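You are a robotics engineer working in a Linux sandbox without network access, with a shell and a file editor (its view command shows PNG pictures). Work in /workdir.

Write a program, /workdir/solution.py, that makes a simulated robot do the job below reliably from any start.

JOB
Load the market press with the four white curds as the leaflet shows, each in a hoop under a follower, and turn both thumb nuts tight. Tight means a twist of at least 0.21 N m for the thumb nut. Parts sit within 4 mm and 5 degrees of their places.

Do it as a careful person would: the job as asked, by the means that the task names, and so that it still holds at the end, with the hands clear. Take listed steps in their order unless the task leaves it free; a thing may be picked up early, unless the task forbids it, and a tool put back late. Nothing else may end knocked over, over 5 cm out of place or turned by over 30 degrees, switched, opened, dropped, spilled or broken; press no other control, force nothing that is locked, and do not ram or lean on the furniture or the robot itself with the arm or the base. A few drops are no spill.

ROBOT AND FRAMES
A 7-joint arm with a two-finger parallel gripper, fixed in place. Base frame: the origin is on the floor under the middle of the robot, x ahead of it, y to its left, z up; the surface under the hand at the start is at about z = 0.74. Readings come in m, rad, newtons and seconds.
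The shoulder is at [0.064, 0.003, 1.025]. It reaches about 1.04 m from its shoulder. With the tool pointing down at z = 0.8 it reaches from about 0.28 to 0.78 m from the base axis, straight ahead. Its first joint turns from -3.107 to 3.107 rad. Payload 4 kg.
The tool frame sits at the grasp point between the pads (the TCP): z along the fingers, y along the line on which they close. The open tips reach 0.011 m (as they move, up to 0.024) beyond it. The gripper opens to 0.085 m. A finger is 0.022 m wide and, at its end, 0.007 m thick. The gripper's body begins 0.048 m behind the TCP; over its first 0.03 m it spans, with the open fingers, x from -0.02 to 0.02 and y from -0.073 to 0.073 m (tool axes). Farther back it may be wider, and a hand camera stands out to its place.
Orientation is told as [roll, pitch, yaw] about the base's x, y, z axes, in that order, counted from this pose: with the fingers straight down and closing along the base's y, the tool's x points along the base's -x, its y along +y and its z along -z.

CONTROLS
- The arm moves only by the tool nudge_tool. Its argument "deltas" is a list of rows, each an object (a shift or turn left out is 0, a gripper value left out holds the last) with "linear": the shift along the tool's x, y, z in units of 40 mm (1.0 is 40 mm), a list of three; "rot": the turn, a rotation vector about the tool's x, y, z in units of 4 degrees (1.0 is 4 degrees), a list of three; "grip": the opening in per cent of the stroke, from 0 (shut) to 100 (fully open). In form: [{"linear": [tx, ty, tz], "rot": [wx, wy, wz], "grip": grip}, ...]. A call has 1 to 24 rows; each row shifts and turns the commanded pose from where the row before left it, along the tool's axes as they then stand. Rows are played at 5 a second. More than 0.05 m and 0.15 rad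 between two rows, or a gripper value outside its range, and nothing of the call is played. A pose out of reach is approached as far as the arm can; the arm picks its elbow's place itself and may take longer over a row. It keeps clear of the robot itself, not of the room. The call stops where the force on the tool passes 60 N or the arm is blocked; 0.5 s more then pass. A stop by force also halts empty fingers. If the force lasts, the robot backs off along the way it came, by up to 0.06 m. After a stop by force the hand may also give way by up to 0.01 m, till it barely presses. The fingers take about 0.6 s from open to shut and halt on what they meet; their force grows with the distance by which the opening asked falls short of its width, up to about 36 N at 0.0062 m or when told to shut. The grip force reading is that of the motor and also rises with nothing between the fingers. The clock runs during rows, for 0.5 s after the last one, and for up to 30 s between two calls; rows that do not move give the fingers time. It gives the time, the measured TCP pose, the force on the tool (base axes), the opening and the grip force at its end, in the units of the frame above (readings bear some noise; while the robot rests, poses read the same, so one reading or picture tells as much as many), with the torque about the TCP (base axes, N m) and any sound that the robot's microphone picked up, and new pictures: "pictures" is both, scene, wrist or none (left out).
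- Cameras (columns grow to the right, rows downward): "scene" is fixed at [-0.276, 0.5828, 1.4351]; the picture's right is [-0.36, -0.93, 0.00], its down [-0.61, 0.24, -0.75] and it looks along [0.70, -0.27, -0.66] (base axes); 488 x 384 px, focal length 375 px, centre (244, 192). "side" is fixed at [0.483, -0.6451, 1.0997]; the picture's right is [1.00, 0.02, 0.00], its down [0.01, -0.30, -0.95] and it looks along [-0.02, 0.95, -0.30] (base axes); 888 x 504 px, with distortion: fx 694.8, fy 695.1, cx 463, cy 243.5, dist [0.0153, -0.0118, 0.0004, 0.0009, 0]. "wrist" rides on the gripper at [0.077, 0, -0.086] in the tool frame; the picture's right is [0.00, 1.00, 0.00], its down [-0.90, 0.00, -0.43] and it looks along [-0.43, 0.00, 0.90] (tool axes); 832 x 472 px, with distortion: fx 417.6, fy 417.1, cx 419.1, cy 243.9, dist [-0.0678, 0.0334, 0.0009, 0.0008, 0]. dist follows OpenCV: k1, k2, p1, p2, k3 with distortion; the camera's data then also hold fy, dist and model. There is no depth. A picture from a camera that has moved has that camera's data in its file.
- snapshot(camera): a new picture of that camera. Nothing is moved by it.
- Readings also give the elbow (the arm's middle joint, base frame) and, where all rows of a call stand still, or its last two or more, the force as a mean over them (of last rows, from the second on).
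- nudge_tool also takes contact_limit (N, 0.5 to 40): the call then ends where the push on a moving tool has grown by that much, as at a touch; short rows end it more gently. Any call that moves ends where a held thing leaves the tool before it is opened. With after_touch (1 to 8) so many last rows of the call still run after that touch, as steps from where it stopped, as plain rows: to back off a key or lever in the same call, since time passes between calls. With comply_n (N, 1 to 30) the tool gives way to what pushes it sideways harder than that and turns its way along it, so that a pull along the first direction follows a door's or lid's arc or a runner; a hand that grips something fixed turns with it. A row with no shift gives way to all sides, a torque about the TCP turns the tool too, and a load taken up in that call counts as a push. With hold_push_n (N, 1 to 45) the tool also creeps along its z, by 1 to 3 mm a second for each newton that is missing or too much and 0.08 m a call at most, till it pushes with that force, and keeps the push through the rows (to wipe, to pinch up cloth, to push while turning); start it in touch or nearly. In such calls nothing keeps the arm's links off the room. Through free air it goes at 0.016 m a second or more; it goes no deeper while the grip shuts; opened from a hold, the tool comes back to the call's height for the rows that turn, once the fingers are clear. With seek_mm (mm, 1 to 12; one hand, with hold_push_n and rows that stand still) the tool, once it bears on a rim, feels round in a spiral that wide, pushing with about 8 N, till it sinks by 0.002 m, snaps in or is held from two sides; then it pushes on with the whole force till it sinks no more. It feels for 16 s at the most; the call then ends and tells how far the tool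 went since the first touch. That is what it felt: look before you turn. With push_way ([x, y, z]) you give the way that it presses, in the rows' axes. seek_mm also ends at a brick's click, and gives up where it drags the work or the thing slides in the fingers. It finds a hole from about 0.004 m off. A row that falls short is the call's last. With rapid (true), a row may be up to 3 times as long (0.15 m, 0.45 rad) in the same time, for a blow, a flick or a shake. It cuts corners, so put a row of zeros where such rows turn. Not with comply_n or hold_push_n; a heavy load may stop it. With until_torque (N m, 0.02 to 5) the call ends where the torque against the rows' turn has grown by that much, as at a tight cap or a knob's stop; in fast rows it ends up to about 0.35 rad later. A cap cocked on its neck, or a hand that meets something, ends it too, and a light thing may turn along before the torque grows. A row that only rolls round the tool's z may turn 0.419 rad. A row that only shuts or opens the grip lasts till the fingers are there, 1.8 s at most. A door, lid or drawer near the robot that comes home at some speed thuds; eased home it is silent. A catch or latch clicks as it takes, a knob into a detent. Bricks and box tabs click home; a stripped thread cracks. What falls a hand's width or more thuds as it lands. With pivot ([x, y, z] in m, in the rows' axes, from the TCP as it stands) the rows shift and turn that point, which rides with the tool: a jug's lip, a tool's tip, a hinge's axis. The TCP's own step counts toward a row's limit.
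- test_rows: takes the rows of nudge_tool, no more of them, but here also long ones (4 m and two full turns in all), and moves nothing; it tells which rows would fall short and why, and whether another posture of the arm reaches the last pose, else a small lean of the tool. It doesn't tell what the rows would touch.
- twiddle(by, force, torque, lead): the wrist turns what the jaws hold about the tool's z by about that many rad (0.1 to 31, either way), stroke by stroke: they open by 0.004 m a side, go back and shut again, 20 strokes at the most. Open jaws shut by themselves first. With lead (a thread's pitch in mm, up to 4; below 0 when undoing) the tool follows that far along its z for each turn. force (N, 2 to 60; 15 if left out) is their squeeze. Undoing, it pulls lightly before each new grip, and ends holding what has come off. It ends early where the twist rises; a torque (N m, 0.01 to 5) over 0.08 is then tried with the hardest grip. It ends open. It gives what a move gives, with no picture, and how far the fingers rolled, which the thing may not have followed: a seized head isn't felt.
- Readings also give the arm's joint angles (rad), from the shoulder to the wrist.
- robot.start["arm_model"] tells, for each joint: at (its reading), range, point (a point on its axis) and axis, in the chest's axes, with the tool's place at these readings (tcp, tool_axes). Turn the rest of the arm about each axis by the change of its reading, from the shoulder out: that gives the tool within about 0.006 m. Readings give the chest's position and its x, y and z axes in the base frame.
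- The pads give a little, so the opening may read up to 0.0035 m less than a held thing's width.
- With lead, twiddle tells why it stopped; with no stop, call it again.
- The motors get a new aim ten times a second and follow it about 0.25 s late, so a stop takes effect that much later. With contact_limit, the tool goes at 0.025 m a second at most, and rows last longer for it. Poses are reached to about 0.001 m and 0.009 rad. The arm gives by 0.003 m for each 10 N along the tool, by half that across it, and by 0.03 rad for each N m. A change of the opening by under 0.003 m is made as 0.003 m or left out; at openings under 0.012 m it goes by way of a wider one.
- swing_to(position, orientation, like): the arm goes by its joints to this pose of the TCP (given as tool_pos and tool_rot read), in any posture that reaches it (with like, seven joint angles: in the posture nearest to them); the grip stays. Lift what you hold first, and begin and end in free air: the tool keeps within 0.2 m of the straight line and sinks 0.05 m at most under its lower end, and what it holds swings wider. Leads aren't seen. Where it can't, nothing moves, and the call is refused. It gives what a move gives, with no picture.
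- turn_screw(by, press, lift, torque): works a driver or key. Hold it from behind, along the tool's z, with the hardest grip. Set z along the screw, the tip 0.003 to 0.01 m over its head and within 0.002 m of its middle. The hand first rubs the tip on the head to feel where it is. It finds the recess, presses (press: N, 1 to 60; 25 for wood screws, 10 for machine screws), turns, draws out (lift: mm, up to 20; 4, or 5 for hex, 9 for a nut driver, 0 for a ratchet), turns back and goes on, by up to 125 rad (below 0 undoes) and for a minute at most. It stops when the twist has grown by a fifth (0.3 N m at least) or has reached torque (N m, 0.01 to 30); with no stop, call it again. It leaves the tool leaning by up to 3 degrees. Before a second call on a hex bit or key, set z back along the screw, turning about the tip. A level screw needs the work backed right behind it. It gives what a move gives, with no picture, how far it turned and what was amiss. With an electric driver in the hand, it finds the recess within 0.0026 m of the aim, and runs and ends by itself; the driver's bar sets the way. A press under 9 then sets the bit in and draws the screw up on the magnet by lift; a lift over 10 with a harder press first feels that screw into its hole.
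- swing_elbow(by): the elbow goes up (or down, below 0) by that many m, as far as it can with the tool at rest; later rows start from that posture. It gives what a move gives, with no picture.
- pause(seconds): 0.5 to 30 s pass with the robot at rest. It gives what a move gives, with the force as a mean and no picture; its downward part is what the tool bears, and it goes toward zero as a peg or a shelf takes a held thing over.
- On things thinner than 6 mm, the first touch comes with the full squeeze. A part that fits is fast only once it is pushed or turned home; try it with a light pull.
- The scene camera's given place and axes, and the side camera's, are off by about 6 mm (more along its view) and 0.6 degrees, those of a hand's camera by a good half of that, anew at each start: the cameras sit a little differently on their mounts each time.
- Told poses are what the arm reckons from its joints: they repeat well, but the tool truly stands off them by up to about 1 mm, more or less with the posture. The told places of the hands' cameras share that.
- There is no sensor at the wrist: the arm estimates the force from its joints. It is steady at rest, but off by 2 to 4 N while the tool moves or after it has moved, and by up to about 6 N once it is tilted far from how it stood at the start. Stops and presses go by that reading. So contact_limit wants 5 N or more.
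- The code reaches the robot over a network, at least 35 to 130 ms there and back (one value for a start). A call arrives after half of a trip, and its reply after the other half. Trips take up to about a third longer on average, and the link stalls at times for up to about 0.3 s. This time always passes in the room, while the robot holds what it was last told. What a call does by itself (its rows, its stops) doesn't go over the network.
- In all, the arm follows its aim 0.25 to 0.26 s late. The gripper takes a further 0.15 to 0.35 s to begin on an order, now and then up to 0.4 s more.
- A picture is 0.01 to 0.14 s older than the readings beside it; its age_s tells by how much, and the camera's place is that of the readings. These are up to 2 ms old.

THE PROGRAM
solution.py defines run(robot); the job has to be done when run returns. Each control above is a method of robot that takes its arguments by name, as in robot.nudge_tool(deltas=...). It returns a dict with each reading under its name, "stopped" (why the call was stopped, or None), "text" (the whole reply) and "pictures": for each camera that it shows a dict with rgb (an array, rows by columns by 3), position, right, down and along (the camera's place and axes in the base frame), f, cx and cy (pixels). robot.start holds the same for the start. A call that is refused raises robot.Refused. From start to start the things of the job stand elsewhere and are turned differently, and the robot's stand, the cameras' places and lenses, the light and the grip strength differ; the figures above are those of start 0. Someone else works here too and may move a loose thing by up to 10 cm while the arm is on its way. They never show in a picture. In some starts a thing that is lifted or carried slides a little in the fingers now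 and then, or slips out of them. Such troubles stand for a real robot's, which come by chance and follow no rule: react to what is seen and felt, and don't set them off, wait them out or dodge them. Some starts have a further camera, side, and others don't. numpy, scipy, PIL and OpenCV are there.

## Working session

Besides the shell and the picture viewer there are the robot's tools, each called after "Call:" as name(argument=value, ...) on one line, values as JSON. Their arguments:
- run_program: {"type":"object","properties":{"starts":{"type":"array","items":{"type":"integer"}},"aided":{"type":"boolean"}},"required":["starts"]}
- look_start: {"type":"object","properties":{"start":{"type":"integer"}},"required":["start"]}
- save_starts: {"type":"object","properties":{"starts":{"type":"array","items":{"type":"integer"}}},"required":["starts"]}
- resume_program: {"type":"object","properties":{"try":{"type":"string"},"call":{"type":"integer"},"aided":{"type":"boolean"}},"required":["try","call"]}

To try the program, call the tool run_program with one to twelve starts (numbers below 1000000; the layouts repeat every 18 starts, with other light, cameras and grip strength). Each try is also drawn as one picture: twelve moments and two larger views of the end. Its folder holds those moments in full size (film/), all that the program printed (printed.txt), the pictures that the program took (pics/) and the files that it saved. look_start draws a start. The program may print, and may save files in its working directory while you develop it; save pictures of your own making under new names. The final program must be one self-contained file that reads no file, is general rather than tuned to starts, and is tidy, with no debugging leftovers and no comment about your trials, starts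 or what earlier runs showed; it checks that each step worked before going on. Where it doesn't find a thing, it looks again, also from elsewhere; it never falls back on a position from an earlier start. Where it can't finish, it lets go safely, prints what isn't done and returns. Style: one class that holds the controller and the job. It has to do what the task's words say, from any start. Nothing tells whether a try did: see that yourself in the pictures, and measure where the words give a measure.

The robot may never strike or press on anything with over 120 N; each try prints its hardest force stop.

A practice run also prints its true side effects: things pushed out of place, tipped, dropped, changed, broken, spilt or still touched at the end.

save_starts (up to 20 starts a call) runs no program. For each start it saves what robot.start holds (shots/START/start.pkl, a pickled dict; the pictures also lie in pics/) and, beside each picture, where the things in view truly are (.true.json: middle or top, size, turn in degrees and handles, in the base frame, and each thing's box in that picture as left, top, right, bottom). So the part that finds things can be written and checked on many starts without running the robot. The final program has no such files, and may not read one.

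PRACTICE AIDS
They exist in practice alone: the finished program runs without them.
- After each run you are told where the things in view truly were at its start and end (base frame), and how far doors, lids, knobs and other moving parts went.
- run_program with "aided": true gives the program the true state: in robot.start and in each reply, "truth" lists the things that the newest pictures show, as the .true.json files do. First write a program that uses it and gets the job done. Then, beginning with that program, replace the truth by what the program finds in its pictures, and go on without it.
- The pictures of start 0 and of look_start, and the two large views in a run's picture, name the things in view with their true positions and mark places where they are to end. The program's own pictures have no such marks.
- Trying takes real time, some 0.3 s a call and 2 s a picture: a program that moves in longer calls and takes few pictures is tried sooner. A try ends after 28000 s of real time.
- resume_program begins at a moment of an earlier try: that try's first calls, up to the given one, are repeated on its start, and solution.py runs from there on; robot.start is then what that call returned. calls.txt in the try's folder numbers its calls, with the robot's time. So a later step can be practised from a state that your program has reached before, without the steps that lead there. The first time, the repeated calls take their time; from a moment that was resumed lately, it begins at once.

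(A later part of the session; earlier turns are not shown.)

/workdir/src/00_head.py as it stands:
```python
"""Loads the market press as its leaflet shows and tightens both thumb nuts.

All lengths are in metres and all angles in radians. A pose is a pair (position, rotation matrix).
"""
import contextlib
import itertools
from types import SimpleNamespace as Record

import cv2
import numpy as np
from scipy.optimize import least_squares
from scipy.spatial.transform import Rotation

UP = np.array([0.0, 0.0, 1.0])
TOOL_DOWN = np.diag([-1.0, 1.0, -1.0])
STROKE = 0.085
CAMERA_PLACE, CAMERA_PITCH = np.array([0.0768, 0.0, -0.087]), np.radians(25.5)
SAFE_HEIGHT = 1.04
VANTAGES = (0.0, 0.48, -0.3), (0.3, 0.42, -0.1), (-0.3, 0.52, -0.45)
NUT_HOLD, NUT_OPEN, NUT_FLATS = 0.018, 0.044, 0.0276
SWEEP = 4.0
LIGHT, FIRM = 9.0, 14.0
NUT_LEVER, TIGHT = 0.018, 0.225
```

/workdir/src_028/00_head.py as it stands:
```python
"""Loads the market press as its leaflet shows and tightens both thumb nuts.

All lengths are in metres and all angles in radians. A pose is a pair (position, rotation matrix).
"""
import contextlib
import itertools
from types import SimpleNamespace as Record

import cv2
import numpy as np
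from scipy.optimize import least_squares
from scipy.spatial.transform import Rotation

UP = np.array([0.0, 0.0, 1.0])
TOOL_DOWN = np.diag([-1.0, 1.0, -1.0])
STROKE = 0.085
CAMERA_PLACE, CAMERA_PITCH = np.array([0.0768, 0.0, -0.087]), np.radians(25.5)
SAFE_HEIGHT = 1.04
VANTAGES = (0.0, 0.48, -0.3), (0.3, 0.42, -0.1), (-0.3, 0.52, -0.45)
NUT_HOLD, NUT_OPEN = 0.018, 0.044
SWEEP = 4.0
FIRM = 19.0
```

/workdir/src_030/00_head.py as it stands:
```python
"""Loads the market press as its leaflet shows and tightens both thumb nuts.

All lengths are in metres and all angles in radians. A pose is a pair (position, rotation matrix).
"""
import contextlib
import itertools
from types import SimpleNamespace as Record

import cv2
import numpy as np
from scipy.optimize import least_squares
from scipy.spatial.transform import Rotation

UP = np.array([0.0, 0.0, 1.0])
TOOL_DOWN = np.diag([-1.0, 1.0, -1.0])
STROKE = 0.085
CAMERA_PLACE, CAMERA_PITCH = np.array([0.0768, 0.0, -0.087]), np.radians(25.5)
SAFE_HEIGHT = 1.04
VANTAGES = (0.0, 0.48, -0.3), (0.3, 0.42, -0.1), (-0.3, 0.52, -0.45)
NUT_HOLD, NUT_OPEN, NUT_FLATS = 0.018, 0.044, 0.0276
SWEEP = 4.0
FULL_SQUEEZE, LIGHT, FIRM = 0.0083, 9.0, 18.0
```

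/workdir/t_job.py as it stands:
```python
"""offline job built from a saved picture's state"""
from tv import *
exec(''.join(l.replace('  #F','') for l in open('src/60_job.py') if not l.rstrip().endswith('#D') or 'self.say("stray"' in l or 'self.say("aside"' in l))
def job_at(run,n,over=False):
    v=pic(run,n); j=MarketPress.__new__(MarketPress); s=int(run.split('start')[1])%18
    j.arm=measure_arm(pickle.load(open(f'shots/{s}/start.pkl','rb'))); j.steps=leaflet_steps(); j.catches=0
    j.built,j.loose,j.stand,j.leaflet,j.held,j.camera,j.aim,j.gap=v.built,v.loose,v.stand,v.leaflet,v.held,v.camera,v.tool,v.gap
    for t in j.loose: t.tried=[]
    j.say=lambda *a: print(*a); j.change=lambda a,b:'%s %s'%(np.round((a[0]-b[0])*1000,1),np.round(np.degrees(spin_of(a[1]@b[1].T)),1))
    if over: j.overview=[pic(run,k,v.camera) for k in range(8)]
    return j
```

Call:
run_program(starts=[102,103,104,105,106,107,108,109,110,111,112,113])

```text
start 102: the program ran to its end; ended at 2238 s after 1660 calls; force stops 0; side effects: none; picture: runs/031_start102/film.png
truly, at the start (base frame, m): press stand middle [0.526, -0.137, 0.85], turned 61.0 degrees; drain plank middle [0.452, -0.462, 0.76], turned -3.0 degrees; cheese hoop middle [0.562, 0.265, 0.777], turned -91.0 degrees; white curd middle [0.354, -0.319, 0.769], turned -82.0 degrees; wooden follower middle [0.528, 0.09, 0.765], turned -91.0 degrees; cheese hoop middle [0.476, 0.267, 0.777], turned -91.0 degrees; white curd middle [0.388, -0.388, 0.769], turned 169.0 degrees; wooden follower middle [0.455, 0.099, 0.765], turned -122.0 degrees; drain plank middle [0.496, -0.539, 0.76], turned -3.0 degrees; cheese hoop middle [0.59, 0.174, 0.777], turned 128.0 degrees; white curd middle [0.502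, -0.353, 0.769], turned 156.0 degrees; wooden follower middle [0.387, 0.092, 0.765], turned -91.0 degrees; cheese hoop middle [0.474, 0.179, 0.777], turned -91.0 degrees; white curd middle [0.574, -0.371, 0.769], turned -93.0 degrees; wooden follower middle [0.388, 0.18, 0.765], turned -91.0 degrees; pressing bar middle [0.316, 0.181, 0.76], turned -91.0 degrees
truly, at the end (base frame, m): press stand middle [0.526, -0.137, 0.85], turned 61.0 degrees; drain plank middle [0.526, -0.136, 0.847], turned 60.0 degrees; cheese hoop middle [0.545, -0.101, 0.79], turned 171.0 degrees; white curd middle [0.508, -0.171, 0.876], turned -32.0 degrees; wooden follower middle [0.505, -0.173, 0.822], turned -169.0 degrees; cheese hoop middle [0.506, -0.173, 0.79], turned -100.0 degrees; white curd middle [0.545, -0.102, 0.788], turned -122.0 degrees; wooden follower middle [0.547, -0.099, 0.909], turned -131.0 degrees; drain plank middle [0.526, -0.137, 0.759], turned 61.0 degrees; cheese hoop middle [0.506, -0.172, 0.878], turned 89.0 degrees; white curd middle [0.507, -0.173, 0.788], turned 120.0 degrees; wooden follower middle [0.545, -0.1, 0.822], turned -31.0 degrees; cheese hoop middle [0.547, -0.1, 0.877], turned -117.0 degrees; white curd middle [0.546, -0.1, 0.875], turned -53.0 degrees; wooden follower middle [0.507, -0.172, 0.909], turned -121.0 degrees; pressing bar middle [0.525, -0.137, 0.934], turned -119.0 degrees
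Trying again: the fingers did not shut on the plank.
Trying again: the fingers did not shut on the plank.
Trying again: the hand met something on its way to the plank.
Trying again: the hand met something on its way to the plank.
Trying again: the hand met something on its way to the plank.
Trying again: the hand met something on its way to the plank.
Trying again: the hand met something on its way to the plank.
Trying again: the fingers did not shut on the plank.
Trying again: the plank had to be set down for a new hold.
The press is loaded, and both thumb nuts withstand a twist of about 0.28 N m.

start 103: the program ran to its end; ended at 1739 s after 1310 calls; force stops 0; side effects: none; picture: runs/031_start103/film.png
truly, at the start (base frame, m): press stand middle [0.439, 0.391, 0.85], turned 158.0 degrees; drain plank middle [0.613, 0.108, 0.76], turned 45.0 degrees; cheese hoop middle [0.149, 0.702, 0.777], turned -44.0 degrees; white curd middle [0.418, 0.134, 0.765], turned -30.0 degrees; wooden follower middle [0.283, 0.599, 0.765], turned -153.0 degrees; cheese hoop middle [0.09, 0.64, 0.777], turned -44.0 degrees; white curd middle [0.528, 0.138, 0.769], turned 86.0 degrees; wooden follower middle [0.226, 0.546, 0.765], turned 45.0 degrees; drain plank middle [0.675, 0.047, 0.76], turned 45.0 degrees; cheese hoop middle [0.213, 0.642, 0.777], turned -44.0 degrees; white curd middle [0.728, 0.228, 0.765], turned -177.0 degrees; wooden follower middle [0.144, 0.459, 0.765], turned 129.0 degrees; cheese hoop middle [0.154, 0.579, 0.777], turned -44.0 degrees; white curd middle [0.648, 0.302, 0.766], turned -169.0 degrees; wooden follower middle [0.094, 0.517, 0.765], turned -44.0 degrees; pressing bar middle [0.044, 0.465, 0.76], turned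 -44.0 degrees
truly, at the end (base frame, m): press stand middle [0.439, 0.391, 0.85], turned 158.0 degrees; drain plank middle [0.439, 0.389, 0.847], turned -22.0 degrees; cheese hoop middle [0.402, 0.405, 0.878], turned -120.0 degrees; white curd middle [0.399, 0.407, 0.788], turned 34.0 degrees; wooden follower middle [0.481, 0.375, 0.909], turned 166.0 degrees; cheese hoop middle [0.477, 0.376, 0.79], turned -22.0 degrees; white curd middle [0.476, 0.377, 0.788], turned 84.0 degrees; wooden follower middle [0.4, 0.407, 0.822], turned -8.0 degrees; drain plank middle [0.439, 0.391, 0.759], turned -22.0 degrees; cheese hoop middle [0.479, 0.374, 0.878], turned -154.0 degrees; white curd middle [0.403, 0.405, 0.876], turned -133.0 degrees; wooden follower middle [0.476, 0.377, 0.822], turned 71.0 degrees; cheese hoop middle [0.4, 0.406, 0.79], turned -121.0 degrees; white curd middle [0.48, 0.375, 0.875], turned -153.0 degrees; wooden follower middle [0.403, 0.405, 0.909], turned -96.0 degrees; pressing bar middle [0.438, 0.389, 0.934], turned 158.0 degrees
Trying again: the hoop slipped in the fingers.
Trying again: the hoop slipped out of the fingers.
Trying again: the curd slipped in the fingers.
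The press is loaded, and both thumb nuts withstand a twist of about 0.25 N m.

start 104: the program ran to its end; ended at 2097 s after 1517 calls; force stops 0; side effects: none; picture: runs/031_start104/film.png
truly, at the start (base frame, m): press stand middle [0.413, 0.021, 0.85], turned 58.0 degrees; drain plank middle [0.461, -0.293, 0.76], turned 0.0 degrees; cheese hoop middle [0.588, 0.466, 0.774], turned -62.0 degrees; white curd middle [0.344, -0.196, 0.769], turned -90.0 degrees; wooden follower middle [0.597, 0.21, 0.762], turned 159.0 degrees; cheese hoop middle [0.494, 0.424, 0.777], turned -151.0 degrees; white curd middle [0.297, -0.266, 0.765], turned 119.0 degrees; wooden follower middle [0.486, 0.261, 0.765], turned -57.0 degrees; drain plank middle [0.398, -0.397, 0.76], turned -15.0 degrees; cheese hoop middle [0.585, 0.353, 0.777], turned 13.0 degrees; white curd middle [0.485, -0.218, 0.769], turned 7.0 degrees; wooden follower middle [0.398, 0.228, 0.765], turned -73.0 degrees; cheese hoop middle [0.471, 0.344, 0.777], turned -88.0 degrees; white curd middle [0.558, -0.216, 0.769], turned -111.0 degrees; wooden follower middle [0.385, 0.34, 0.765], turned -88.0 degrees; pressing bar middle [0.313, 0.337, 0.76], turned -88.0 degrees
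truly, at the end (base frame, m): press stand middle [0.413, 0.021, 0.85], turned 58.0 degrees; drain plank middle [0.413, 0.021, 0.847], turned 58.0 degrees; cheese hoop middle [0.434, 0.057, 0.878], turned -42.0 degrees; white curd middle [0.39, -0.013, 0.876], turned -59.0 degrees; wooden follower middle [0.434, 0.058, 0.909], turned 134.0 degrees; cheese hoop middle [0.436, 0.058, 0.79], turned 79.0 degrees; white curd middle [0.435, 0.057, 0.875], turned 115.0 degrees; wooden follower middle [0.39, -0.015, 0.822], turned -70.0 degrees; drain plank middle [0.413, 0.022, 0.759], turned 58.0 degrees; cheese hoop middle [0.391, -0.013, 0.878], turned -1.0 degrees; white curd middle [0.434, 0.057, 0.788], turned 132.0 degrees; wooden follower middle [0.392, -0.013, 0.909], turned -104.0 degrees; cheese hoop middle [0.391, -0.014, 0.79], turned -114.0 degrees; white curd middle [0.391, -0.013, 0.788], turned -53.0 degrees; wooden follower middle [0.436, 0.058, 0.822], turned -120.0 degrees; pressing bar middle [0.413, 0.022, 0.934], turned -122.0 degrees
Trying again: the hoop slipped in the fingers.
Trying again: the hoop slipped out of the fingers.
Trying again: the thumb nut caught on its way down.
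Trying again: the thumb nut had to be set down for a new hold.
Trying again: the thumb nut slipped in the fingers.
Trying again: the thumb nut slipped out of the fingers.
Trying again: the thumb nut caught on its way down.
The press is loaded, and both thumb nuts withstand a twist of about 0.24 N m.

start 105: the program ran to its end; ended at 1724 s after 1311 calls; force stops 0; side effects: none; picture: runs/031_start105/film.png
truly, at the start (base frame, m): press stand middle [0.413, 0.289, 0.85], turned 150.0 degrees; drain plank middle [0.684, 0.108, 0.76], turned 45.0 degrees; cheese hoop middle [0.257, 0.705, 0.777], turned -54.0 degrees; white curd middle [0.488, 0.073, 0.765], turned 55.0 degrees; wooden follower middle [0.366, 0.563, 0.765], turned -46.0 degrees; cheese hoop middle [0.182, 0.63, 0.777], turned -46.0 degrees; white curd middle [0.602, 0.158, 0.769], turned 36.0 degrees; wooden follower middle [0.324, 0.495, 0.765], turned -107.0 degrees; drain plank middle [0.795, 0.089, 0.76], turned 50.0 degrees; cheese hoop middle [0.32, 0.636, 0.777], turned 5.0 degrees; white curd middle [0.652, 0.215, 0.769], turned 39.0 degrees; wooden follower middle [0.237, 0.454, 0.765], turned -25.0 degrees; cheese hoop middle [0.244, 0.567, 0.777], turned -46.0 degrees; white curd middle [0.684, 0.323, 0.766], turned -20.0 degrees; wooden follower middle [0.182, 0.507, 0.765], turned -46.0 degrees; pressing bar middle [0.13, 0.457, 0.76], turned -46.0 degrees
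truly, at the end (base frame, m): press stand middle [0.413, 0.289, 0.85], turned 150.0 degrees; drain plank middle [0.414, 0.29, 0.759], turned -30.0 degrees; cheese hoop middle [0.377, 0.31, 0.878], turned -27.0 degrees; white curd middle [0.45, 0.27, 0.876], turned 41.0 degrees; wooden follower middle [0.45, 0.27, 0.91], turned -75.0 degrees; cheese hoop middle [0.451, 0.269, 0.79], turned -26.0 degrees; white curd middle [0.378, 0.311, 0.788], turned 24.0 degrees; wooden follower middle [0.45, 0.269, 0.822], turned -155.0 degrees; drain plank middle [0.413, 0.29, 0.847], turned -30.0 degrees; cheese hoop middle [0.45, 0.269, 0.878], turned -75.0 degrees; white curd middle [0.45, 0.27, 0.788], turned 28.0 degrees; wooden follower middle [0.377, 0.311, 0.909], turned -65.0 degrees; cheese hoop middle [0.378, 0.311, 0.79], turned -95.0 degrees; white curd middle [0.376, 0.31, 0.875], turned 87.0 degrees; wooden follower middle [0.378, 0.31, 0.822], turned -127.0 degrees; pressing bar middle [0.412, 0.289, 0.934], turned 151.0 degrees
Trying again: the thumb nut caught on its way down.
Trying again: the thumb nut caught on its way down.
The press is loaded, and both thumb nuts withstand a twist of about 0.29 N m.

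start 106: the program ran to its end; ended at 1598 s after 1161 calls; force stops 0; side effects: none; picture: runs/031_start106/film.png
truly, at the start (base frame, m): press stand middle [0.367, -0.066, 0.85], turned 113.0 degrees; drain plank middle [0.392, -0.412, 0.76], turned 175.0 degrees; cheese hoop middle [0.546, 0.382, 0.772], turned 151.0 degrees; white curd middle [0.223, -0.279, 0.763], turned -96.0 degrees; wooden follower middle [0.547, 0.12, 0.765], turned 123.0 degrees; cheese hoop middle [0.424, 0.325, 0.777], turned -87.0 degrees; white curd middle [0.359, -0.271, 0.769], turned 152.0 degrees; wooden follower middle [0.434, 0.147, 0.765], turned -90.0 degrees; drain plank middle [0.41, -0.494, 0.76], turned 0.0 degrees; cheese hoop middle [0.547, 0.243, 0.777], turned -120.0 degrees; white curd middle [0.449, -0.31, 0.769], turned -90.0 degrees; wooden follower middle [0.348, 0.147, 0.765], turned -90.0 degrees; cheese hoop middle [0.434, 0.235, 0.777], turned -90.0 degrees; white curd middle [0.572, -0.282, 0.766], turned 128.0 degrees; wooden follower middle [0.348, 0.235, 0.765], turned -90.0 degrees; pressing bar middle [0.276, 0.235, 0.76], turned -90.0 degrees
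truly, at the end (base frame, m): press stand middle [0.367, -0.066, 0.85], turned 113.0 degrees; drain plank middle [0.368, -0.066, 0.759], turned 113.0 degrees; cheese hoop middle [0.352, -0.028, 0.878], turned 51.0 degrees; white curd middle [0.352, -0.026, 0.876], turned 17.0 degrees; wooden follower middle [0.384, -0.105, 0.822], turned 77.0 degrees; cheese hoop middle [0.384, -0.105, 0.79], turned -53.0 degrees; white curd middle [0.353, -0.028, 0.788], turned 173.0 degrees; wooden follower middle [0.385, -0.106, 0.91], turned -127.0 degrees; drain plank middle [0.368, -0.067, 0.847], turned -67.0 degrees; cheese hoop middle [0.384, -0.105, 0.878], turned 173.0 degrees; white curd middle [0.384, -0.104, 0.788], turned -78.0 degrees; wooden follower middle [0.352, -0.028, 0.91], turned -128.0 degrees; cheese hoop middle [0.353, -0.027, 0.79], turned -135.0 degrees; white curd middle [0.385, -0.107, 0.876], turned -105.0 degrees; wooden follower middle [0.353, -0.027, 0.822], turned -147.0 degrees; pressing bar middle [0.368, -0.067, 0.935], turned 113.0 degrees
The press is loaded, and both thumb nuts withstand a twist of about 0.25 N m.

start 107: the program ran to its end; ended at 1829 s after 1453 calls; force stops 0; side effects: none; picture: runs/031_start107/film.png
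truly, at the start (base frame, m): press stand middle [0.468, 0.406, 0.85], turned -92.0 degrees; drain plank middle [0.689, 0.191, 0.76], turned 45.0 degrees; cheese hoop middle [0.256, 0.822, 0.777], turned -84.0 degrees; white curd middle [0.587, 0.251, 0.769], turned 43.0 degrees; wooden follower middle [0.366, 0.662, 0.765], turned -54.0 degrees; cheese hoop middle [0.191, 0.736, 0.777], turned -42.0 degrees; white curd middle [0.568, 0.082, 0.765], turned -126.0 degrees; wooden follower middle [0.321, 0.617, 0.765], turned -42.0 degrees; drain plank middle [0.777, 0.12, 0.76], turned -119.0 degrees; cheese hoop middle [0.314, 0.74, 0.777], turned -42.0 degrees; white curd middle [0.649, 0.287, 0.769], turned -45.0 degrees; wooden follower middle [0.263, 0.554, 0.765], turned -42.0 degrees; cheese hoop middle [0.256, 0.677, 0.777], turned -42.0 degrees; white curd middle [0.51, 0.174, 0.769], turned 88.0 degrees; wooden follower middle [0.198, 0.613, 0.765], turned -42.0 degrees; pressing bar middle [0.149, 0.56, 0.76], turned -42.0 degrees
truly, at the end (base frame, m): press stand middle [0.466, 0.403, 0.85], turned -91.0 degrees; drain plank middle [0.465, 0.403, 0.759], turned 89.0 degrees; cheese hoop middle [0.464, 0.443, 0.878], turned -89.0 degrees; white curd middle [0.465, 0.444, 0.788], turned 59.0 degrees; wooden follower middle [0.468, 0.446, 0.822], turned -77.0 degrees; cheese hoop middle [0.466, 0.445, 0.799], turned -26.0 degrees; white curd middle [0.463, 0.441, 0.875], turned -120.0 degrees; wooden follower middle [0.462, 0.358, 0.909], turned -74.0 degrees; drain plank middle [0.464, 0.402, 0.846], turned -91.0 degrees; cheese hoop middle [0.463, 0.359, 0.877], turned -88.0 degrees; white curd middle [0.462, 0.36, 0.875], turned -27.0 degrees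; wooden follower middle [0.466, 0.363, 0.821], turned -63.0 degrees; cheese hoop middle [0.465, 0.362, 0.791], turned -173.0 degrees; white curd middle [0.465, 0.363, 0.788], turned 118.0 degrees; wooden follower middle [0.464, 0.442, 0.909], turned -83.0 degrees; pressing bar middle [0.464, 0.401, 0.934], turned -91.0 degrees
The press is loaded, and both thumb nuts withstand a twist of about 0.34 N m.

start 108: the program ran to its end; ended at 2094 s after 1669 calls; force stops 0; side effects: none; picture: runs/031_start108/film.png
truly, at the start (base frame, m): press stand middle [0.432, 0.246, 0.85], turned 142.0 degrees; drain plank middle [0.684, 0.037, 0.76], turned 45.0 degrees; cheese hoop middle [0.245, 0.637, 0.777], turned -50.0 degrees; white curd middle [0.546, -0.007, 0.769], turned -132.0 degrees; wooden follower middle [0.37, 0.47, 0.765], turned 17.0 degrees; cheese hoop middle [0.169, 0.567, 0.777], turned -47.0 degrees; white curd middle [0.52, 0.055, 0.769], turned 143.0 degrees; wooden follower middle [0.289, 0.439, 0.765], turned -47.0 degrees; drain plank middle [0.745, -0.024, 0.76], turned 45.0 degrees; cheese hoop middle [0.347, 0.583, 0.774], turned 95.0 degrees; white curd middle [0.628, 0.098, 0.769], turned -101.0 degrees; wooden follower middle [0.242, 0.369, 0.765], turned -132.0 degrees; cheese hoop middle [0.214, 0.501, 0.777], turned -120.0 degrees; white curd middle [0.645, 0.217, 0.765], turned -20.0 degrees; wooden follower middle [0.166, 0.444, 0.765], turned -47.0 degrees; pressing bar middle [0.113, 0.395, 0.76], turned -47.0 degrees
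truly, at the end (base frame, m): press stand middle [0.423, 0.254, 0.85], turned 142.0 degrees; drain plank middle [0.423, 0.256, 0.847], turned -38.0 degrees; cheese hoop middle [0.455, 0.232, 0.878], turned -178.0 degrees; white curd middle [0.392, 0.278, 0.788], turned -101.0 degrees; wooden follower middle [0.456, 0.225, 0.822], turned -42.0 degrees; cheese hoop middle [0.455, 0.227, 0.802], turned -8.0 degrees; white curd middle [0.455, 0.233, 0.876], turned 150.0 degrees; wooden follower middle [0.39, 0.279, 0.821], turned -106.0 degrees; drain plank middle [0.424, 0.254, 0.759], turned -38.0 degrees; cheese hoop middle [0.391, 0.28, 0.879], turned -47.0 degrees; white curd middle [0.454, 0.228, 0.788], turned -107.0 degrees; wooden follower middle [0.392, 0.278, 0.909], turned -167.0 degrees; cheese hoop middle [0.391, 0.279, 0.79], turned 175.0 degrees; white curd middle [0.391, 0.281, 0.875], turned 55.0 degrees; wooden follower middle [0.455, 0.233, 0.909], turned -106.0 degrees; pressing bar middle [0.425, 0.253, 0.934], turned 143.0 degrees
Trying again: the thumb nut caught on its way down.
Trying again: the thumb nut had to be set down for a new hold.
Trying again: the thumb nut slipped in the fingers.
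Trying again: the thumb nut slipped out of the fingers.
The press is loaded, and both thumb nuts withstand a twist of about 0.24 N m.

start 109: the program ran to its end; ended at 1753 s after 1356 calls; force stops 0; side effects: none; picture: runs/031_start109/film.png
truly, at the start (base frame, m): press stand middle [0.43, 0.305, 0.85], turned -130.0 degrees; drain plank middle [0.67, 0.041, 0.76], turned 37.0 degrees; cheese hoop middle [0.22, 0.674, 0.773], turned -82.0 degrees; white curd middle [0.617, -0.082, 0.769], turned 36.0 degrees; wooden follower middle [0.396, 0.539, 0.765], turned 89.0 degrees; cheese hoop middle [0.191, 0.549, 0.777], turned -38.0 degrees; white curd middle [0.58, 0.095, 0.769], turned -53.0 degrees; wooden follower middle [0.329, 0.44, 0.765], turned -38.0 degrees; drain plank middle [0.789, 0.026, 0.76], turned -138.0 degrees; cheese hoop middle [0.335, 0.589, 0.777], turned -132.0 degrees; white curd middle [0.642, 0.142, 0.769], turned -53.0 degrees; wooden follower middle [0.281, 0.356, 0.765], turned 65.0 degrees; cheese hoop middle [0.088, 0.513, 0.773], turned -144.0 degrees; white curd middle [0.508, 0.073, 0.769], turned 146.0 degrees; wooden follower middle [0.206, 0.427, 0.765], turned -38.0 degrees; pressing bar middle [0.161, 0.371, 0.76], turned -38.0 degrees
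truly, at the end (base frame, m): press stand middle [0.429, 0.304, 0.85], turned -130.0 degrees; drain plank middle [0.43, 0.305, 0.759], turned 50.0 degrees; cheese hoop middle [0.401, 0.272, 0.877], turned -76.0 degrees; white curd middle [0.453, 0.334, 0.876], turned 88.0 degrees; wooden follower middle [0.402, 0.273, 0.909], turned 69.0 degrees; cheese hoop middle [0.404, 0.274, 0.791], turned -122.0 degrees; white curd middle [0.454, 0.335, 0.788], turned -51.0 degrees; wooden follower middle [0.455, 0.337, 0.822], turned -9.0 degrees; drain plank middle [0.428, 0.304, 0.847], turned -130.0 degrees; cheese hoop middle [0.455, 0.336, 0.791], turned -55.0 degrees; white curd middle [0.401, 0.273, 0.875], turned -24.0 degrees; wooden follower middle [0.453, 0.335, 0.909], turned 46.0 degrees; cheese hoop middle [0.454, 0.335, 0.878], turned 79.0 degrees; white curd middle [0.405, 0.275, 0.788], turned 146.0 degrees; wooden follower middle [0.404, 0.276, 0.822], turned -97.0 degrees; pressing bar middle [0.429, 0.304, 0.934], turned -130.0 degrees
Trying again: the thumb nut caught on its way down.
The press is loaded, and both thumb nuts withstand a twist of about 0.30 N m.

start 110: the program ran to its end; ended at 2147 s after 1583 calls; force stops 0; side effects: none; picture: runs/031_start110/film.png
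truly, at the start (base frame, m): press stand middle [0.493, -0.011, 0.85], turned -26.0 degrees; drain plank middle [0.443, -0.339, 0.76], turned 1.0 degrees; cheese hoop middle [0.581, 0.386, 0.777], turned 117.0 degrees; white curd middle [0.324, -0.245, 0.769], turned -89.0 degrees; wooden follower middle [0.607, 0.165, 0.762], turned -83.0 degrees; cheese hoop middle [0.488, 0.354, 0.777], turned -96.0 degrees; white curd middle [0.402, -0.243, 0.769], turned -89.0 degrees; wooden follower middle [0.525, 0.167, 0.765], turned -79.0 degrees; drain plank middle [0.446, -0.426, 0.76], turned 1.0 degrees; cheese hoop middle [0.565, 0.258, 0.777], turned -96.0 degrees; white curd middle [0.474, -0.265, 0.769], turned -49.0 degrees; wooden follower middle [0.386, 0.187, 0.765], turned -96.0 degrees; cheese hoop middle [0.48, 0.267, 0.777], turned -96.0 degrees; white curd middle [0.587, -0.22, 0.769], turned -33.0 degrees; wooden follower middle [0.378, 0.262, 0.765], turned 100.0 degrees; pressing bar middle [0.322, 0.282, 0.76], turned -96.0 degrees
truly, at the end (base frame, m): press stand middle [0.493, -0.012, 0.85], turned -26.0 degrees; drain plank middle [0.493, -0.012, 0.759], turned -26.0 degrees; cheese hoop middle [0.455, 0.006, 0.878], turned 172.0 degrees; white curd middle [0.528, -0.03, 0.876], turned -42.0 degrees; wooden follower middle [0.456, 0.006, 0.909], turned -92.0 degrees; cheese hoop middle [0.531, -0.031, 0.79], turned -23.0 degrees; white curd middle [0.454, 0.006, 0.875], turned -52.0 degrees; wooden follower middle [0.532, -0.031, 0.822], turned -85.0 degrees; drain plank middle [0.493, -0.012, 0.847], turned -25.0 degrees; cheese hoop middle [0.454, 0.006, 0.79], turned -101.0 degrees; white curd middle [0.531, -0.033, 0.788], turned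 -4.0 degrees; wooden follower middle [0.454, 0.005, 0.822], turned -131.0 degrees; cheese hoop middle [0.53, -0.03, 0.878], turned -84.0 degrees; white curd middle [0.454, 0.005, 0.788], turned 3.0 degrees; wooden follower middle [0.529, -0.03, 0.909], turned 72.0 degrees; pressing bar middle [0.493, -0.013, 0.934], turned 154.0 degrees
Trying again: the plank slipped in the fingers.
Trying again: the plank slipped out of the fingers.
Trying again: the curd could not be made out.
Trying again: the follower slipped in the fingers.
Trying again: the follower slipped out of the fingers.
Trying again: the thumb nut had to be set down for a new hold.
The press is loaded, and both thumb nuts withstand a twist of about 0.29 N m.

start 111: the program ran to its end; ended at 1836 s after 1327 calls; force stops 0; side effects: none; picture: runs/031_start111/film.png
truly, at the start (base frame, m): press stand middle [0.461, -0.074, 0.85], turned -60.0 degrees; drain plank middle [0.544, -0.401, 0.76], turned -176.0 degrees; cheese hoop middle [0.519, 0.349, 0.777], turned -147.0 degrees; white curd middle [0.313, -0.277, 0.769], turned -26.0 degrees; wooden follower middle [0.57, 0.127, 0.762], turned 40.0 degrees; cheese hoop middle [0.434, 0.323, 0.777], turned -90.0 degrees; white curd middle [0.297, -0.401, 0.769], turned 143.0 degrees; wooden follower middle [0.255, 0.376, 0.761], turned -169.0 degrees; drain plank middle [0.426, -0.483, 0.76], turned 5.0 degrees; cheese hoop middle [0.572, 0.242, 0.774], turned 78.0 degrees; white curd middle [0.402, -0.306, 0.769], turned 8.0 degrees; wooden follower middle [0.367, 0.139, 0.765], turned 156.0 degrees; cheese hoop middle [0.434, 0.235, 0.777], turned -90.0 degrees; white curd middle [0.573, -0.304, 0.766], turned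 -27.0 degrees; wooden follower middle [0.348, 0.235, 0.765], turned -90.0 degrees; pressing bar middle [0.251, 0.174, 0.758], turned 100.0 degrees
truly, at the end (base frame, m): press stand middle [0.461, -0.074, 0.85], turned -60.0 degrees; drain plank middle [0.46, -0.075, 0.846], turned 120.0 degrees; cheese hoop middle [0.441, -0.038, 0.79], turned 160.0 degrees; white curd middle [0.48, -0.108, 0.875], turned 16.0 degrees; wooden follower middle [0.438, -0.038, 0.909], turned -13.0 degrees; cheese hoop middle [0.483, -0.112, 0.791], turned -38.0 degrees; white curd middle [0.441, -0.039, 0.788], turned -178.0 degrees; wooden follower middle [0.484, -0.114, 0.822], turned 60.0 degrees; drain plank middle [0.462, -0.074, 0.759], turned -61.0 degrees; cheese hoop middle [0.438, -0.037, 0.878], turned 82.0 degrees; white curd middle [0.484, -0.111, 0.788], turned 26.0 degrees; wooden follower middle [0.48, -0.109, 0.909], turned 116.0 degrees; cheese hoop middle [0.48, -0.11, 0.878], turned -131.0 degrees; white curd middle [0.437, -0.036, 0.875], turned -36.0 degrees; wooden follower middle [0.441, -0.039, 0.821], turned -150.0 degrees; pressing bar middle [0.459, -0.074, 0.934], turned -61.0 degrees
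The press is loaded, and both thumb nuts withstand a twist of about 0.26 N m.

start 112: the program ran to its end; ended at 1698 s after 1245 calls; force stops 0; side effects: none; picture: runs/031_start112/film.png
truly, at the start (base frame, m): press stand middle [0.419, 0.441, 0.85], turned -117.0 degrees; drain plank middle [0.749, 0.313, 0.76], turned 50.0 degrees; cheese hoop middle [0.25, 0.811, 0.777], turned 171.0 degrees; white curd middle [0.458, 0.169, 0.766], turned 9.0 degrees; wooden follower middle [0.341, 0.641, 0.765], turned -53.0 degrees; cheese hoop middle [0.159, 0.759, 0.777], turned -143.0 degrees; white curd middle [0.502, 0.256, 0.769], turned -157.0 degrees; wooden follower middle [0.273, 0.589, 0.765], turned -53.0 degrees; drain plank middle [0.639, 0.109, 0.76], turned 172.0 degrees; cheese hoop middle [0.288, 0.711, 0.777], turned -53.0 degrees; white curd middle [0.576, 0.325, 0.769], turned -50.0 degrees; wooden follower middle [0.217, 0.512, 0.765], turned 173.0 degrees; cheese hoop middle [0.217, 0.644, 0.777], turned -50.0 degrees; white curd middle [0.629, 0.378, 0.769], turned 103.0 degrees; wooden follower middle [0.151, 0.607, 0.765], turned -53.0 degrees; pressing bar middle [0.094, 0.563, 0.76], turned -53.0 degrees
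truly, at the end (base frame, m): press stand middle [0.419, 0.441, 0.85], turned -117.0 degrees; drain plank middle [0.421, 0.44, 0.847], turned 63.0 degrees; cheese hoop middle [0.402, 0.404, 0.878], turned 51.0 degrees; white curd middle [0.44, 0.478, 0.875], turned 103.0 degrees; wooden follower middle [0.44, 0.479, 0.909], turned -69.0 degrees; cheese hoop middle [0.439, 0.479, 0.877], turned 180.0 degrees; white curd middle [0.399, 0.405, 0.788], turned -166.0 degrees; wooden follower middle [0.4, 0.405, 0.822], turned -101.0 degrees; drain plank middle [0.419, 0.442, 0.759], turned -117.0 degrees; cheese hoop middle [0.439, 0.476, 0.792], turned 48.0 degrees; white curd middle [0.439, 0.476, 0.788], turned 22.0 degrees; wooden follower middle [0.404, 0.405, 0.909], turned 157.0 degrees; cheese hoop middle [0.4, 0.405, 0.79], turned -37.0 degrees; white curd middle [0.403, 0.405, 0.876], turned 131.0 degrees; wooden follower middle [0.439, 0.473, 0.822], turned -111.0 degrees; pressing bar middle [0.419, 0.44, 0.934], turned -117.0 degrees
The press is loaded, and both thumb nuts withstand a twist of about 0.27 N m.

start 113: the program ran to its end; ended at 2036 s after 1489 calls; force stops 0; side effects: none; picture: runs/031_start113/film.png
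truly, at the start (base frame, m): press stand middle [0.365, 0.404, 0.85], turned -132.0 degrees; drain plank middle [0.621, 0.122, 0.76], turned 49.0 degrees; cheese hoop middle [0.143, 0.712, 0.777], turned 91.0 degrees; white curd middle [0.404, 0.106, 0.766], turned -178.0 degrees; wooden follower middle [0.332, 0.576, 0.765], turned 130.0 degrees; cheese hoop middle [0.048, 0.657, 0.774], turned 179.0 degrees; white curd middle [0.534, 0.131, 0.769], turned -114.0 degrees; wooden follower middle [0.227, 0.509, 0.765], turned -44.0 degrees; drain plank middle [0.705, 0.091, 0.76], turned -128.0 degrees; cheese hoop middle [0.278, 0.659, 0.773], turned 172.0 degrees; white curd middle [0.558, 0.236, 0.769], turned 26.0 degrees; wooden follower middle [0.191, 0.444, 0.765], turned 166.0 degrees; cheese hoop middle [0.164, 0.57, 0.777], turned -44.0 degrees; white curd middle [0.631, 0.292, 0.769], turned 79.0 degrees; wooden follower middle [0.116, 0.492, 0.765], turned -150.0 degrees; pressing bar middle [0.054, 0.457, 0.76], turned -44.0 degrees
truly, at the end (base frame, m): press stand middle [0.365, 0.404, 0.85], turned -132.0 degrees; drain plank middle [0.364, 0.404, 0.847], turned -132.0 degrees; cheese hoop middle [0.392, 0.436, 0.79], turned -62.0 degrees; white curd middle [0.391, 0.435, 0.876], turned -24.0 degrees; wooden follower middle [0.337, 0.373, 0.91], turned 127.0 degrees; cheese hoop middle [0.337, 0.373, 0.878], turned -119.0 degrees; white curd middle [0.336, 0.372, 0.876], turned -84.0 degrees; wooden follower middle [0.337, 0.373, 0.822], turned -106.0 degrees; drain plank middle [0.365, 0.404, 0.759], turned -131.0 degrees; cheese hoop middle [0.391, 0.436, 0.878], turned 171.0 degrees; white curd middle [0.392, 0.435, 0.788], turned 95.0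 degrees; wooden follower middle [0.391, 0.436, 0.822], turned -171.0 degrees; cheese hoop middle [0.337, 0.374, 0.79], turned -118.0 degrees; white curd middle [0.337, 0.374, 0.788], turned 61.0 degrees; wooden follower middle [0.391, 0.436, 0.91], turned 179.0 degrees; pressing bar middle [0.363, 0.405, 0.935], turned -132.0 degrees
Trying again: the curd slipped in the fingers.
Trying again: the follower slipped in the fingers.
Trying again: the follower slipped out of the fingers.
Trying again: the bar slipped in the fingers.
Trying again: the bar slipped out of the fingers.
Trying again: the thumb nut slipped in the fingers.
Trying again: the thumb nut slipped out of the fingers.
Trying again: the thumb nut caught on its way down.
The press is loaded, and both thumb nuts withstand a twist of about 0.34 N m.
```

```bash
cd /workdir; cat off.py; python3 off.py <<'EOF'
102:526 -137 61;p 526 -136 847;h 545 -101 790;c 508 -171 876;f 505 -173 822;h 506 -173 790;c 545 -102 788;f 547 -99 909;p 526 -137 759;h 506 -172 878;c 507 -173 788;f 545 -100 822;h 547 -100 877;c 546 -100 875;f 507 -172 909;b 525 -137 934
103:439 391 158;p 439 389 847;h 402 405 878;c 399 407 788;f 481 375 909;h 477 376 790;c 476 377 788;f 400 407 822;p 439 391 759;h 479 374 878;c 403 405 876;f 476 377 822;h 400 406 790;c 480 375 875;f 403 405 909;b 438 389 934
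104:413 21 58;p 413 21 847;h 434 57 878;c 390 -13 876;f 434 58 909;h 436 58 790;c 435 57 875;f 390 -15 822;p 413 22 759;h 391 -13 878;c 434 57 788;f 392 -13 909;h 391 -14 790;c 391 -13 788;f 436 58 822;b 413 22 934
105:413 289 150;p 414 290 759;h 377 310 878;c 450 270 876;f 450 270 910;h 451 269 790;c 378 311 788;f 450 269 822;p 413 290 847;h 450 269 878;c 450 270 788;f 377 311 909;h 378 311 790;c 376 310 875;f 378 310 822;b 412 289 934
106:367 -66 113;p 368 -66 759;h 352 -28 878;c 352 -26 876;f 384 -105 822;h 384 -105 790;c 353 -28 788;f 385 -106 910;p 368 -67 847;h 384 -105 878;c 384 -104 788;f 352 -28 910;h 353 -27 790;c 385 -107 876;f 353 -27 822;b 368 -67 935
107:466 403 -91;p 465 403 759;h 464 443 878;c 465 444 788;f 468 446 822;h 466 445 799;c 463 441 875;f 462 358 909;p 464 402 846;h 463 359 877;c 462 360 875;f 466 363 821;h 465 362 791;c 465 363 788;f 464 442 909;b 464 401 934
108:423 254 142;p 423 256 847;h 455 232 878;c 392 278 788;f 456 225 822;h 455 227 802;c 455 233 876;f 390 279 821;p 424 254 759;h 391 280 879;c 454 228 788;f 392 278 909;h 391 279 790;c 391 281 875;f 455 233 909;b 425 253 934
109:429 304 -130;p 430 305 759;h 401 272 877;c 453 334 876;f 402 273 909;h 404 274 791;c 454 335 788;f 455 337 822;p 428 304 847;h 455 336 791;c 401 273 875;f 453 335 909;h 454 335 878;c 405 275 788;f 404 276 822;b 429 304 934
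110:493 -12 -26;p 493 -12 759;h 455 6 878;c 528 -30 876;f 456 6 909;h 531 -31 790;c 454 6 875;f 532 -31 822;p 493 -12 847;h 454 6 790;c 531 -33 788;f 454 5 822;h 530 -30 878;c 454 5 788;f 529 -30 909;b 493 -13 934
111:461 -74 -60;p 460 -75 846;h 441 -38 790;c 480 -108 875;f 438 -38 909;h 483 -112 791;c 441 -39 788;f 484 -114 822;p 462 -74 759;h 438 -37 878;c 484 -111 788;f 480 -109 909;h 480 -110 878;c 437 -36 875;f 441 -39 821;b 459 -74 934
112:419 441 -117;p 421 440 847;h 402 404 878;c 440 478 875;f 440 479 909;h 439 479 877;c 399 405 788;f 400 405 822;p 419 442 759;h 439 476 792;c 439 476 788;f 404 405 909;h 400 405 790;c 403 405 876;f 439 473 822;b 419 440 934
113:365 404 -132;p 364 404 847;h 392 436 790;c 391 435 876;f 337 373 910;h 337 373 878;c 336 372 876;f 337 373 822;p 365 404 759;h 391 436 878;c 392 435 788;f 391 436 822;h 337 374 790;c 337 374 788;f 391 436 910;b 363 405 935
EOF
ls runs/031_start107 runs/031_start107/pics | head -30; ls runs/031_start107/pics | wc -l; cat t_f.py
```

```text
import numpy as np,sys,re
for line in sys.stdin:
    if not line.strip(): continue
    name,rest=line.split(':'); items=rest.split(';'); s=[float(v) for v in items[0].split()]; c,sn=np.cos(np.radians(s[2])),np.sin(np.radians(s[2])); out=[]
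    for it in items[1:]:
        k,x,y,z=it.split(); d=np.array([float(x)-s[0],float(y)-s[1]]); p=np.array([d[0]*c+d[1]*sn,-d[0]*sn+d[1]*c]); side='' if k in 'pb' else '+' if p[0]>0 else '-'
        if side: p[0]-=42*np.sign(p[0])
        nominal=min({'p':(759,847),'h':(790,878),'c':(788,876),'f':(822,910),'b':(935,)}[k],key=lambda n:abs(n-float(z)))
        out.append((np.hypot(np.hypot(*p),float(z)-nominal),'%s%s%s %.1f,%.1f,%+d'%(k,'U' if nominal>840 else 'L',side,*p,float(z)-nominal)))
    out.sort(reverse=True); print(name,'max %.1f'%out[0][0],' | '.join(o[1] for o in out[:4]))
102 max 3.6 cU- 3.5,-0.7,+0 | fU- 2.2,-0.4,-1 | cL+ -2.2,0.4,+0 | hU- 1.7,0.5,+0
103 max 3.6 fU+ -3.4,0.5,-1 | cU+ -3.4,0.5,+0 | fU- -2.9,-0.9,-1 | hU+ -2.4,0.9,+0
104 max 2.3 fU- 2.0,-0.2,-1 | fU+ 0.5,1.8,-1 | cU- 1.0,1.5,+0 | hU- 1.5,0.6,+0
105 max 2.1 fU- 0.5,-2.0,+0 | cU- 0.5,-2.0,+0 | cL- 0.5,-2.0,+0 | hL- -0.9,-1.7,+0
106 max 2.8 cU- -2.8,-0.5,+0 | cL+ -1.6,-2.0,+0 | hL+ -0.6,-2.4,+0 | fL+ -0.6,-2.4,+0
107 max 9.0 hL- 0.0,-0.7,+9 | cU- 4.1,-3.7,-1 | fU+ 3.1,-3.2,-1 | fU- 3.0,-2.7,-1
108 max 12.1 hL- 0.2,1.6,+12 | fU- 3.9,-3.2,-1 | cU- 3.9,-3.2,+0 | hU- 3.2,-2.4,+0
109 max 4.6 fL+ -4.5,-1.2,+0 | cL+ -4.4,0.3,+0 | cU- 3.6,-0.9,+0 | fU- 2.8,-1.5,-1
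110 max 2.8 cU+ -2.7,-0.8,+0 | cL+ 1.4,-2.2,+0 | fU+ -1.8,-0.4,-1 | fL- -0.5,-1.8,+0
111 max 4.1 fL+ 4.1,-0.1,+0 | cU- -2.9,-1.8,-1 | cU+ -3.1,-0.5,-1 | fU+ -2.2,-1.0,-1
112 max 5.5 fL- 4.4,3.3,+0 | fU+ -3.1,3.0,-1 | cU+ -2.7,2.1,+0 | hL- 1.7,1.9,+2
113 max 2.2 hU- 0.8,-2.1,+0 | fU- 0.8,-2.1,+0 | fL- 0.8,-2.1,+0 | bU 0.6,-2.2,+0
runs/031_start107:
calls.txt
film
film.png
pics
printed.txt
solution.py

runs/031_start107/pics:
000_scene.json
000_scene.png
000_side.json
000_side.png
000_wrist.json
000_wrist.png
006_wrist.json
006_wrist.png
010_wrist.json
010_wrist.png
013_wrist.json
013_wrist.png
017_wrist.json
017_wrist.png
021_wrist.json
021_wrist.png
025_wrist.json
025_wrist.png
028_wrist.json
028_wrist.png
032_wrist.json
788
from t_job import *
import re,sys
run=sys.argv[1]; L=open(f'runs/{run}/log.txt').read().splitlines(); n=0; ses=[]
for l in L:
    w=l.split(']',1)[-1].split()
    if w and w[0]=='pic': n=int(w[1])
    if w and w[0]=='nut' and w[1][0]=='[': ses.append((n,np.array([float(x) for x in re.findall(r'-?\d+\.?\d*',l.split('nut')[1])[:3]])/1000))
j=job_at(run,ses[0][0]); S=j.stand.pose; parts=j.built; cur={k:parts[k].pose for k in (8,9,12,13,14)}
nuts=[t.pose[0] for t in parts[-2:]]; first={}
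for n,p in ses:
    views=[pic(run,n-1),pic(run,n)]; side=int(np.linalg.norm(p-nuts[1])<np.linalg.norm(p-nuts[0])); out=[]
    for k in (8+side,12+side,14):
        t=parts[k]; vs=[covered(v,[o for o in parts[(14 if k>11 else 12):] if o is not t]) for v in views]
        pose=fit(vs,t.shape,cur[k],(0.003,0.003,0.002,0.03,0.03,0.02),(12,8,5,3,3)); s=support(vs,t.shape,pose); cur[k]=pose
        d=((pose[0]-p)@S[1]-(j.steps[k].place-j.steps[15+side].place))*1000; d[2]=(pose[0][2]-t.pose[0][2])*1000
        out.append('%s %5.1f %5.1f %5.1f t%4.1f (%.2f)'%(t.shape.name[:2],*d,np.degrees(spin_of(pose[1]@t.pose[1].T)@S[1][:,1]),s))
    print('p%d N%d z%.1f '%(n,side,p[2]*1000-950),' | '.join(out))
```

```bash
cd /workdir; cat > ses.py <<'EOF'
import json,glob,sys,numpy as np
off={102:3.6,103:3.6,104:2.3,105:2.1,106:2.8,107:9,108:12,109:4.6,110:2.8,111:4.1,112:5.5,113:2.2}
for s in off:
    d=f'runs/031_start{s}'; calls=[l.split() for l in open(d+'/calls.txt')]
    t=[float(c[1]) for c in calls]; names=''.join(c[3][0] if c[3]!='swing_to' else 'w' for c in calls)
    import re
    runs=[(m.start(),m.end()) for m in re.finditer(r'(nps){4,}',names) if m.start()>len(names)-520]
    runs=[(a,b) for a,b in runs if np.median(np.diff(t[a+2:b:3]))<1.9]
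    print(s,off[s],'sessions',len(runs),'steps',[(b-a)//3-1 for a,b in runs],'span %.0f'%(t[-1]-t[runs[0][0]]),'tail %.0f'%(t[-1]-t[runs[-1][1]-1]))
EOF
python3 ses.py; sed -n '/def run_down/,/the whole job/p' src_026/60_job.py | grep -v '#D'; grep -n "SWEEP\|LIGHT\|FIRM\|NUT_" src_026/00_head.py
```

```text
    def run_down(self, nut):
        """Starts a nut on its thread and turns it down until it is just short of the bar."""
        bar = next(part for part in self.built if part.shape is BAR)
        lowest = bar.pose[0][2] + BAR.half[2] + HUB + NUT.half[2] + 0.0005
        loose = TABLE + self.steps[-1].place[2] - 0.0015
        for _ in range(8):
            self.centre_on(nut)
            height = nut.pose[0][2]
            left = 2 * np.pi * (height - lowest) / PITCH
            strokes = min(int(np.ceil(left / SWEEP)), 4)
            for stroke in range(strokes):
                if stroke:
                    self.roll(-min(left / strokes, SWEEP))
                pressed = height > loose and stroke == 0
                self.pinch_nut(20 if pressed else 12)
                self.roll(min(left / strokes, SWEEP), **({"step": 0.14, "hold_push_n": 5} if pressed else {}))
                self.grip(NUT_OPEN)
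            if left < 4 * SWEEP:
                return self.rise()
        raise RuntimeError("the thumb nut does not go down its thread")

    def twist(self, nut):
        """Turns a nut on with a firm grip, an eighth of a turn at a time; tells for each whether the nut stayed.

        A nut stays only when it is so tight that the fingers slip over its corners, which takes some 0.4 N m.
        """
        self.centre_on(nut)
        self.pinch_nut(FIRM)
        angle, stayed = head_angle(self.look(), nut.pose), []
        while len(stayed) < 5 and stayed[-2:] != [True, True]:
            self.roll(np.pi / 4)
            before, angle = angle, head_angle(self.look(), nut.pose)
            stayed.append(abs(wrap(12 * (angle - before))) < 12 * 0.1)
        self.grip(NUT_OPEN)
        self.rise()
        return stayed

    def tighten(self):
        """Runs both nuts down, then tightens them in turns, so that the bar stays level, until both stay tight."""
        nuts, tight = self.built[-2:], 0
        for nut in nuts[::-1]:
            self.insist(3, self.run_down, nut)
        for nut in nuts * 10:
            stayed = self.insist(3, self.twist, nut)
            tight = tight + 1 if all(stayed[-2:]) else 0
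            if tight >= (3 if all(stayed) else 5):
                return
        raise RuntimeError("the thumb nuts keep turning")

    # ------------------------------------------------------------ the whole job
20:NUT_HOLD, NUT_OPEN = 0.018, 0.044
21:SWEEP = 4.0
22:FIRM = 25.0
Traceback (most recent call last):
  File "/workdir/ses.py", line 9, in <module>
    print(s,off[s],'sessions',len(runs),'steps',[(b-a)//3-1 for a,b in runs],'span %.0f'%(t[-1]-t[runs[0][0]]),'tail %.0f'%(t[-1]-t[runs[-1][1]-1]))
                                                                                                  ~~~~^^^
IndexError: list index out of range
```

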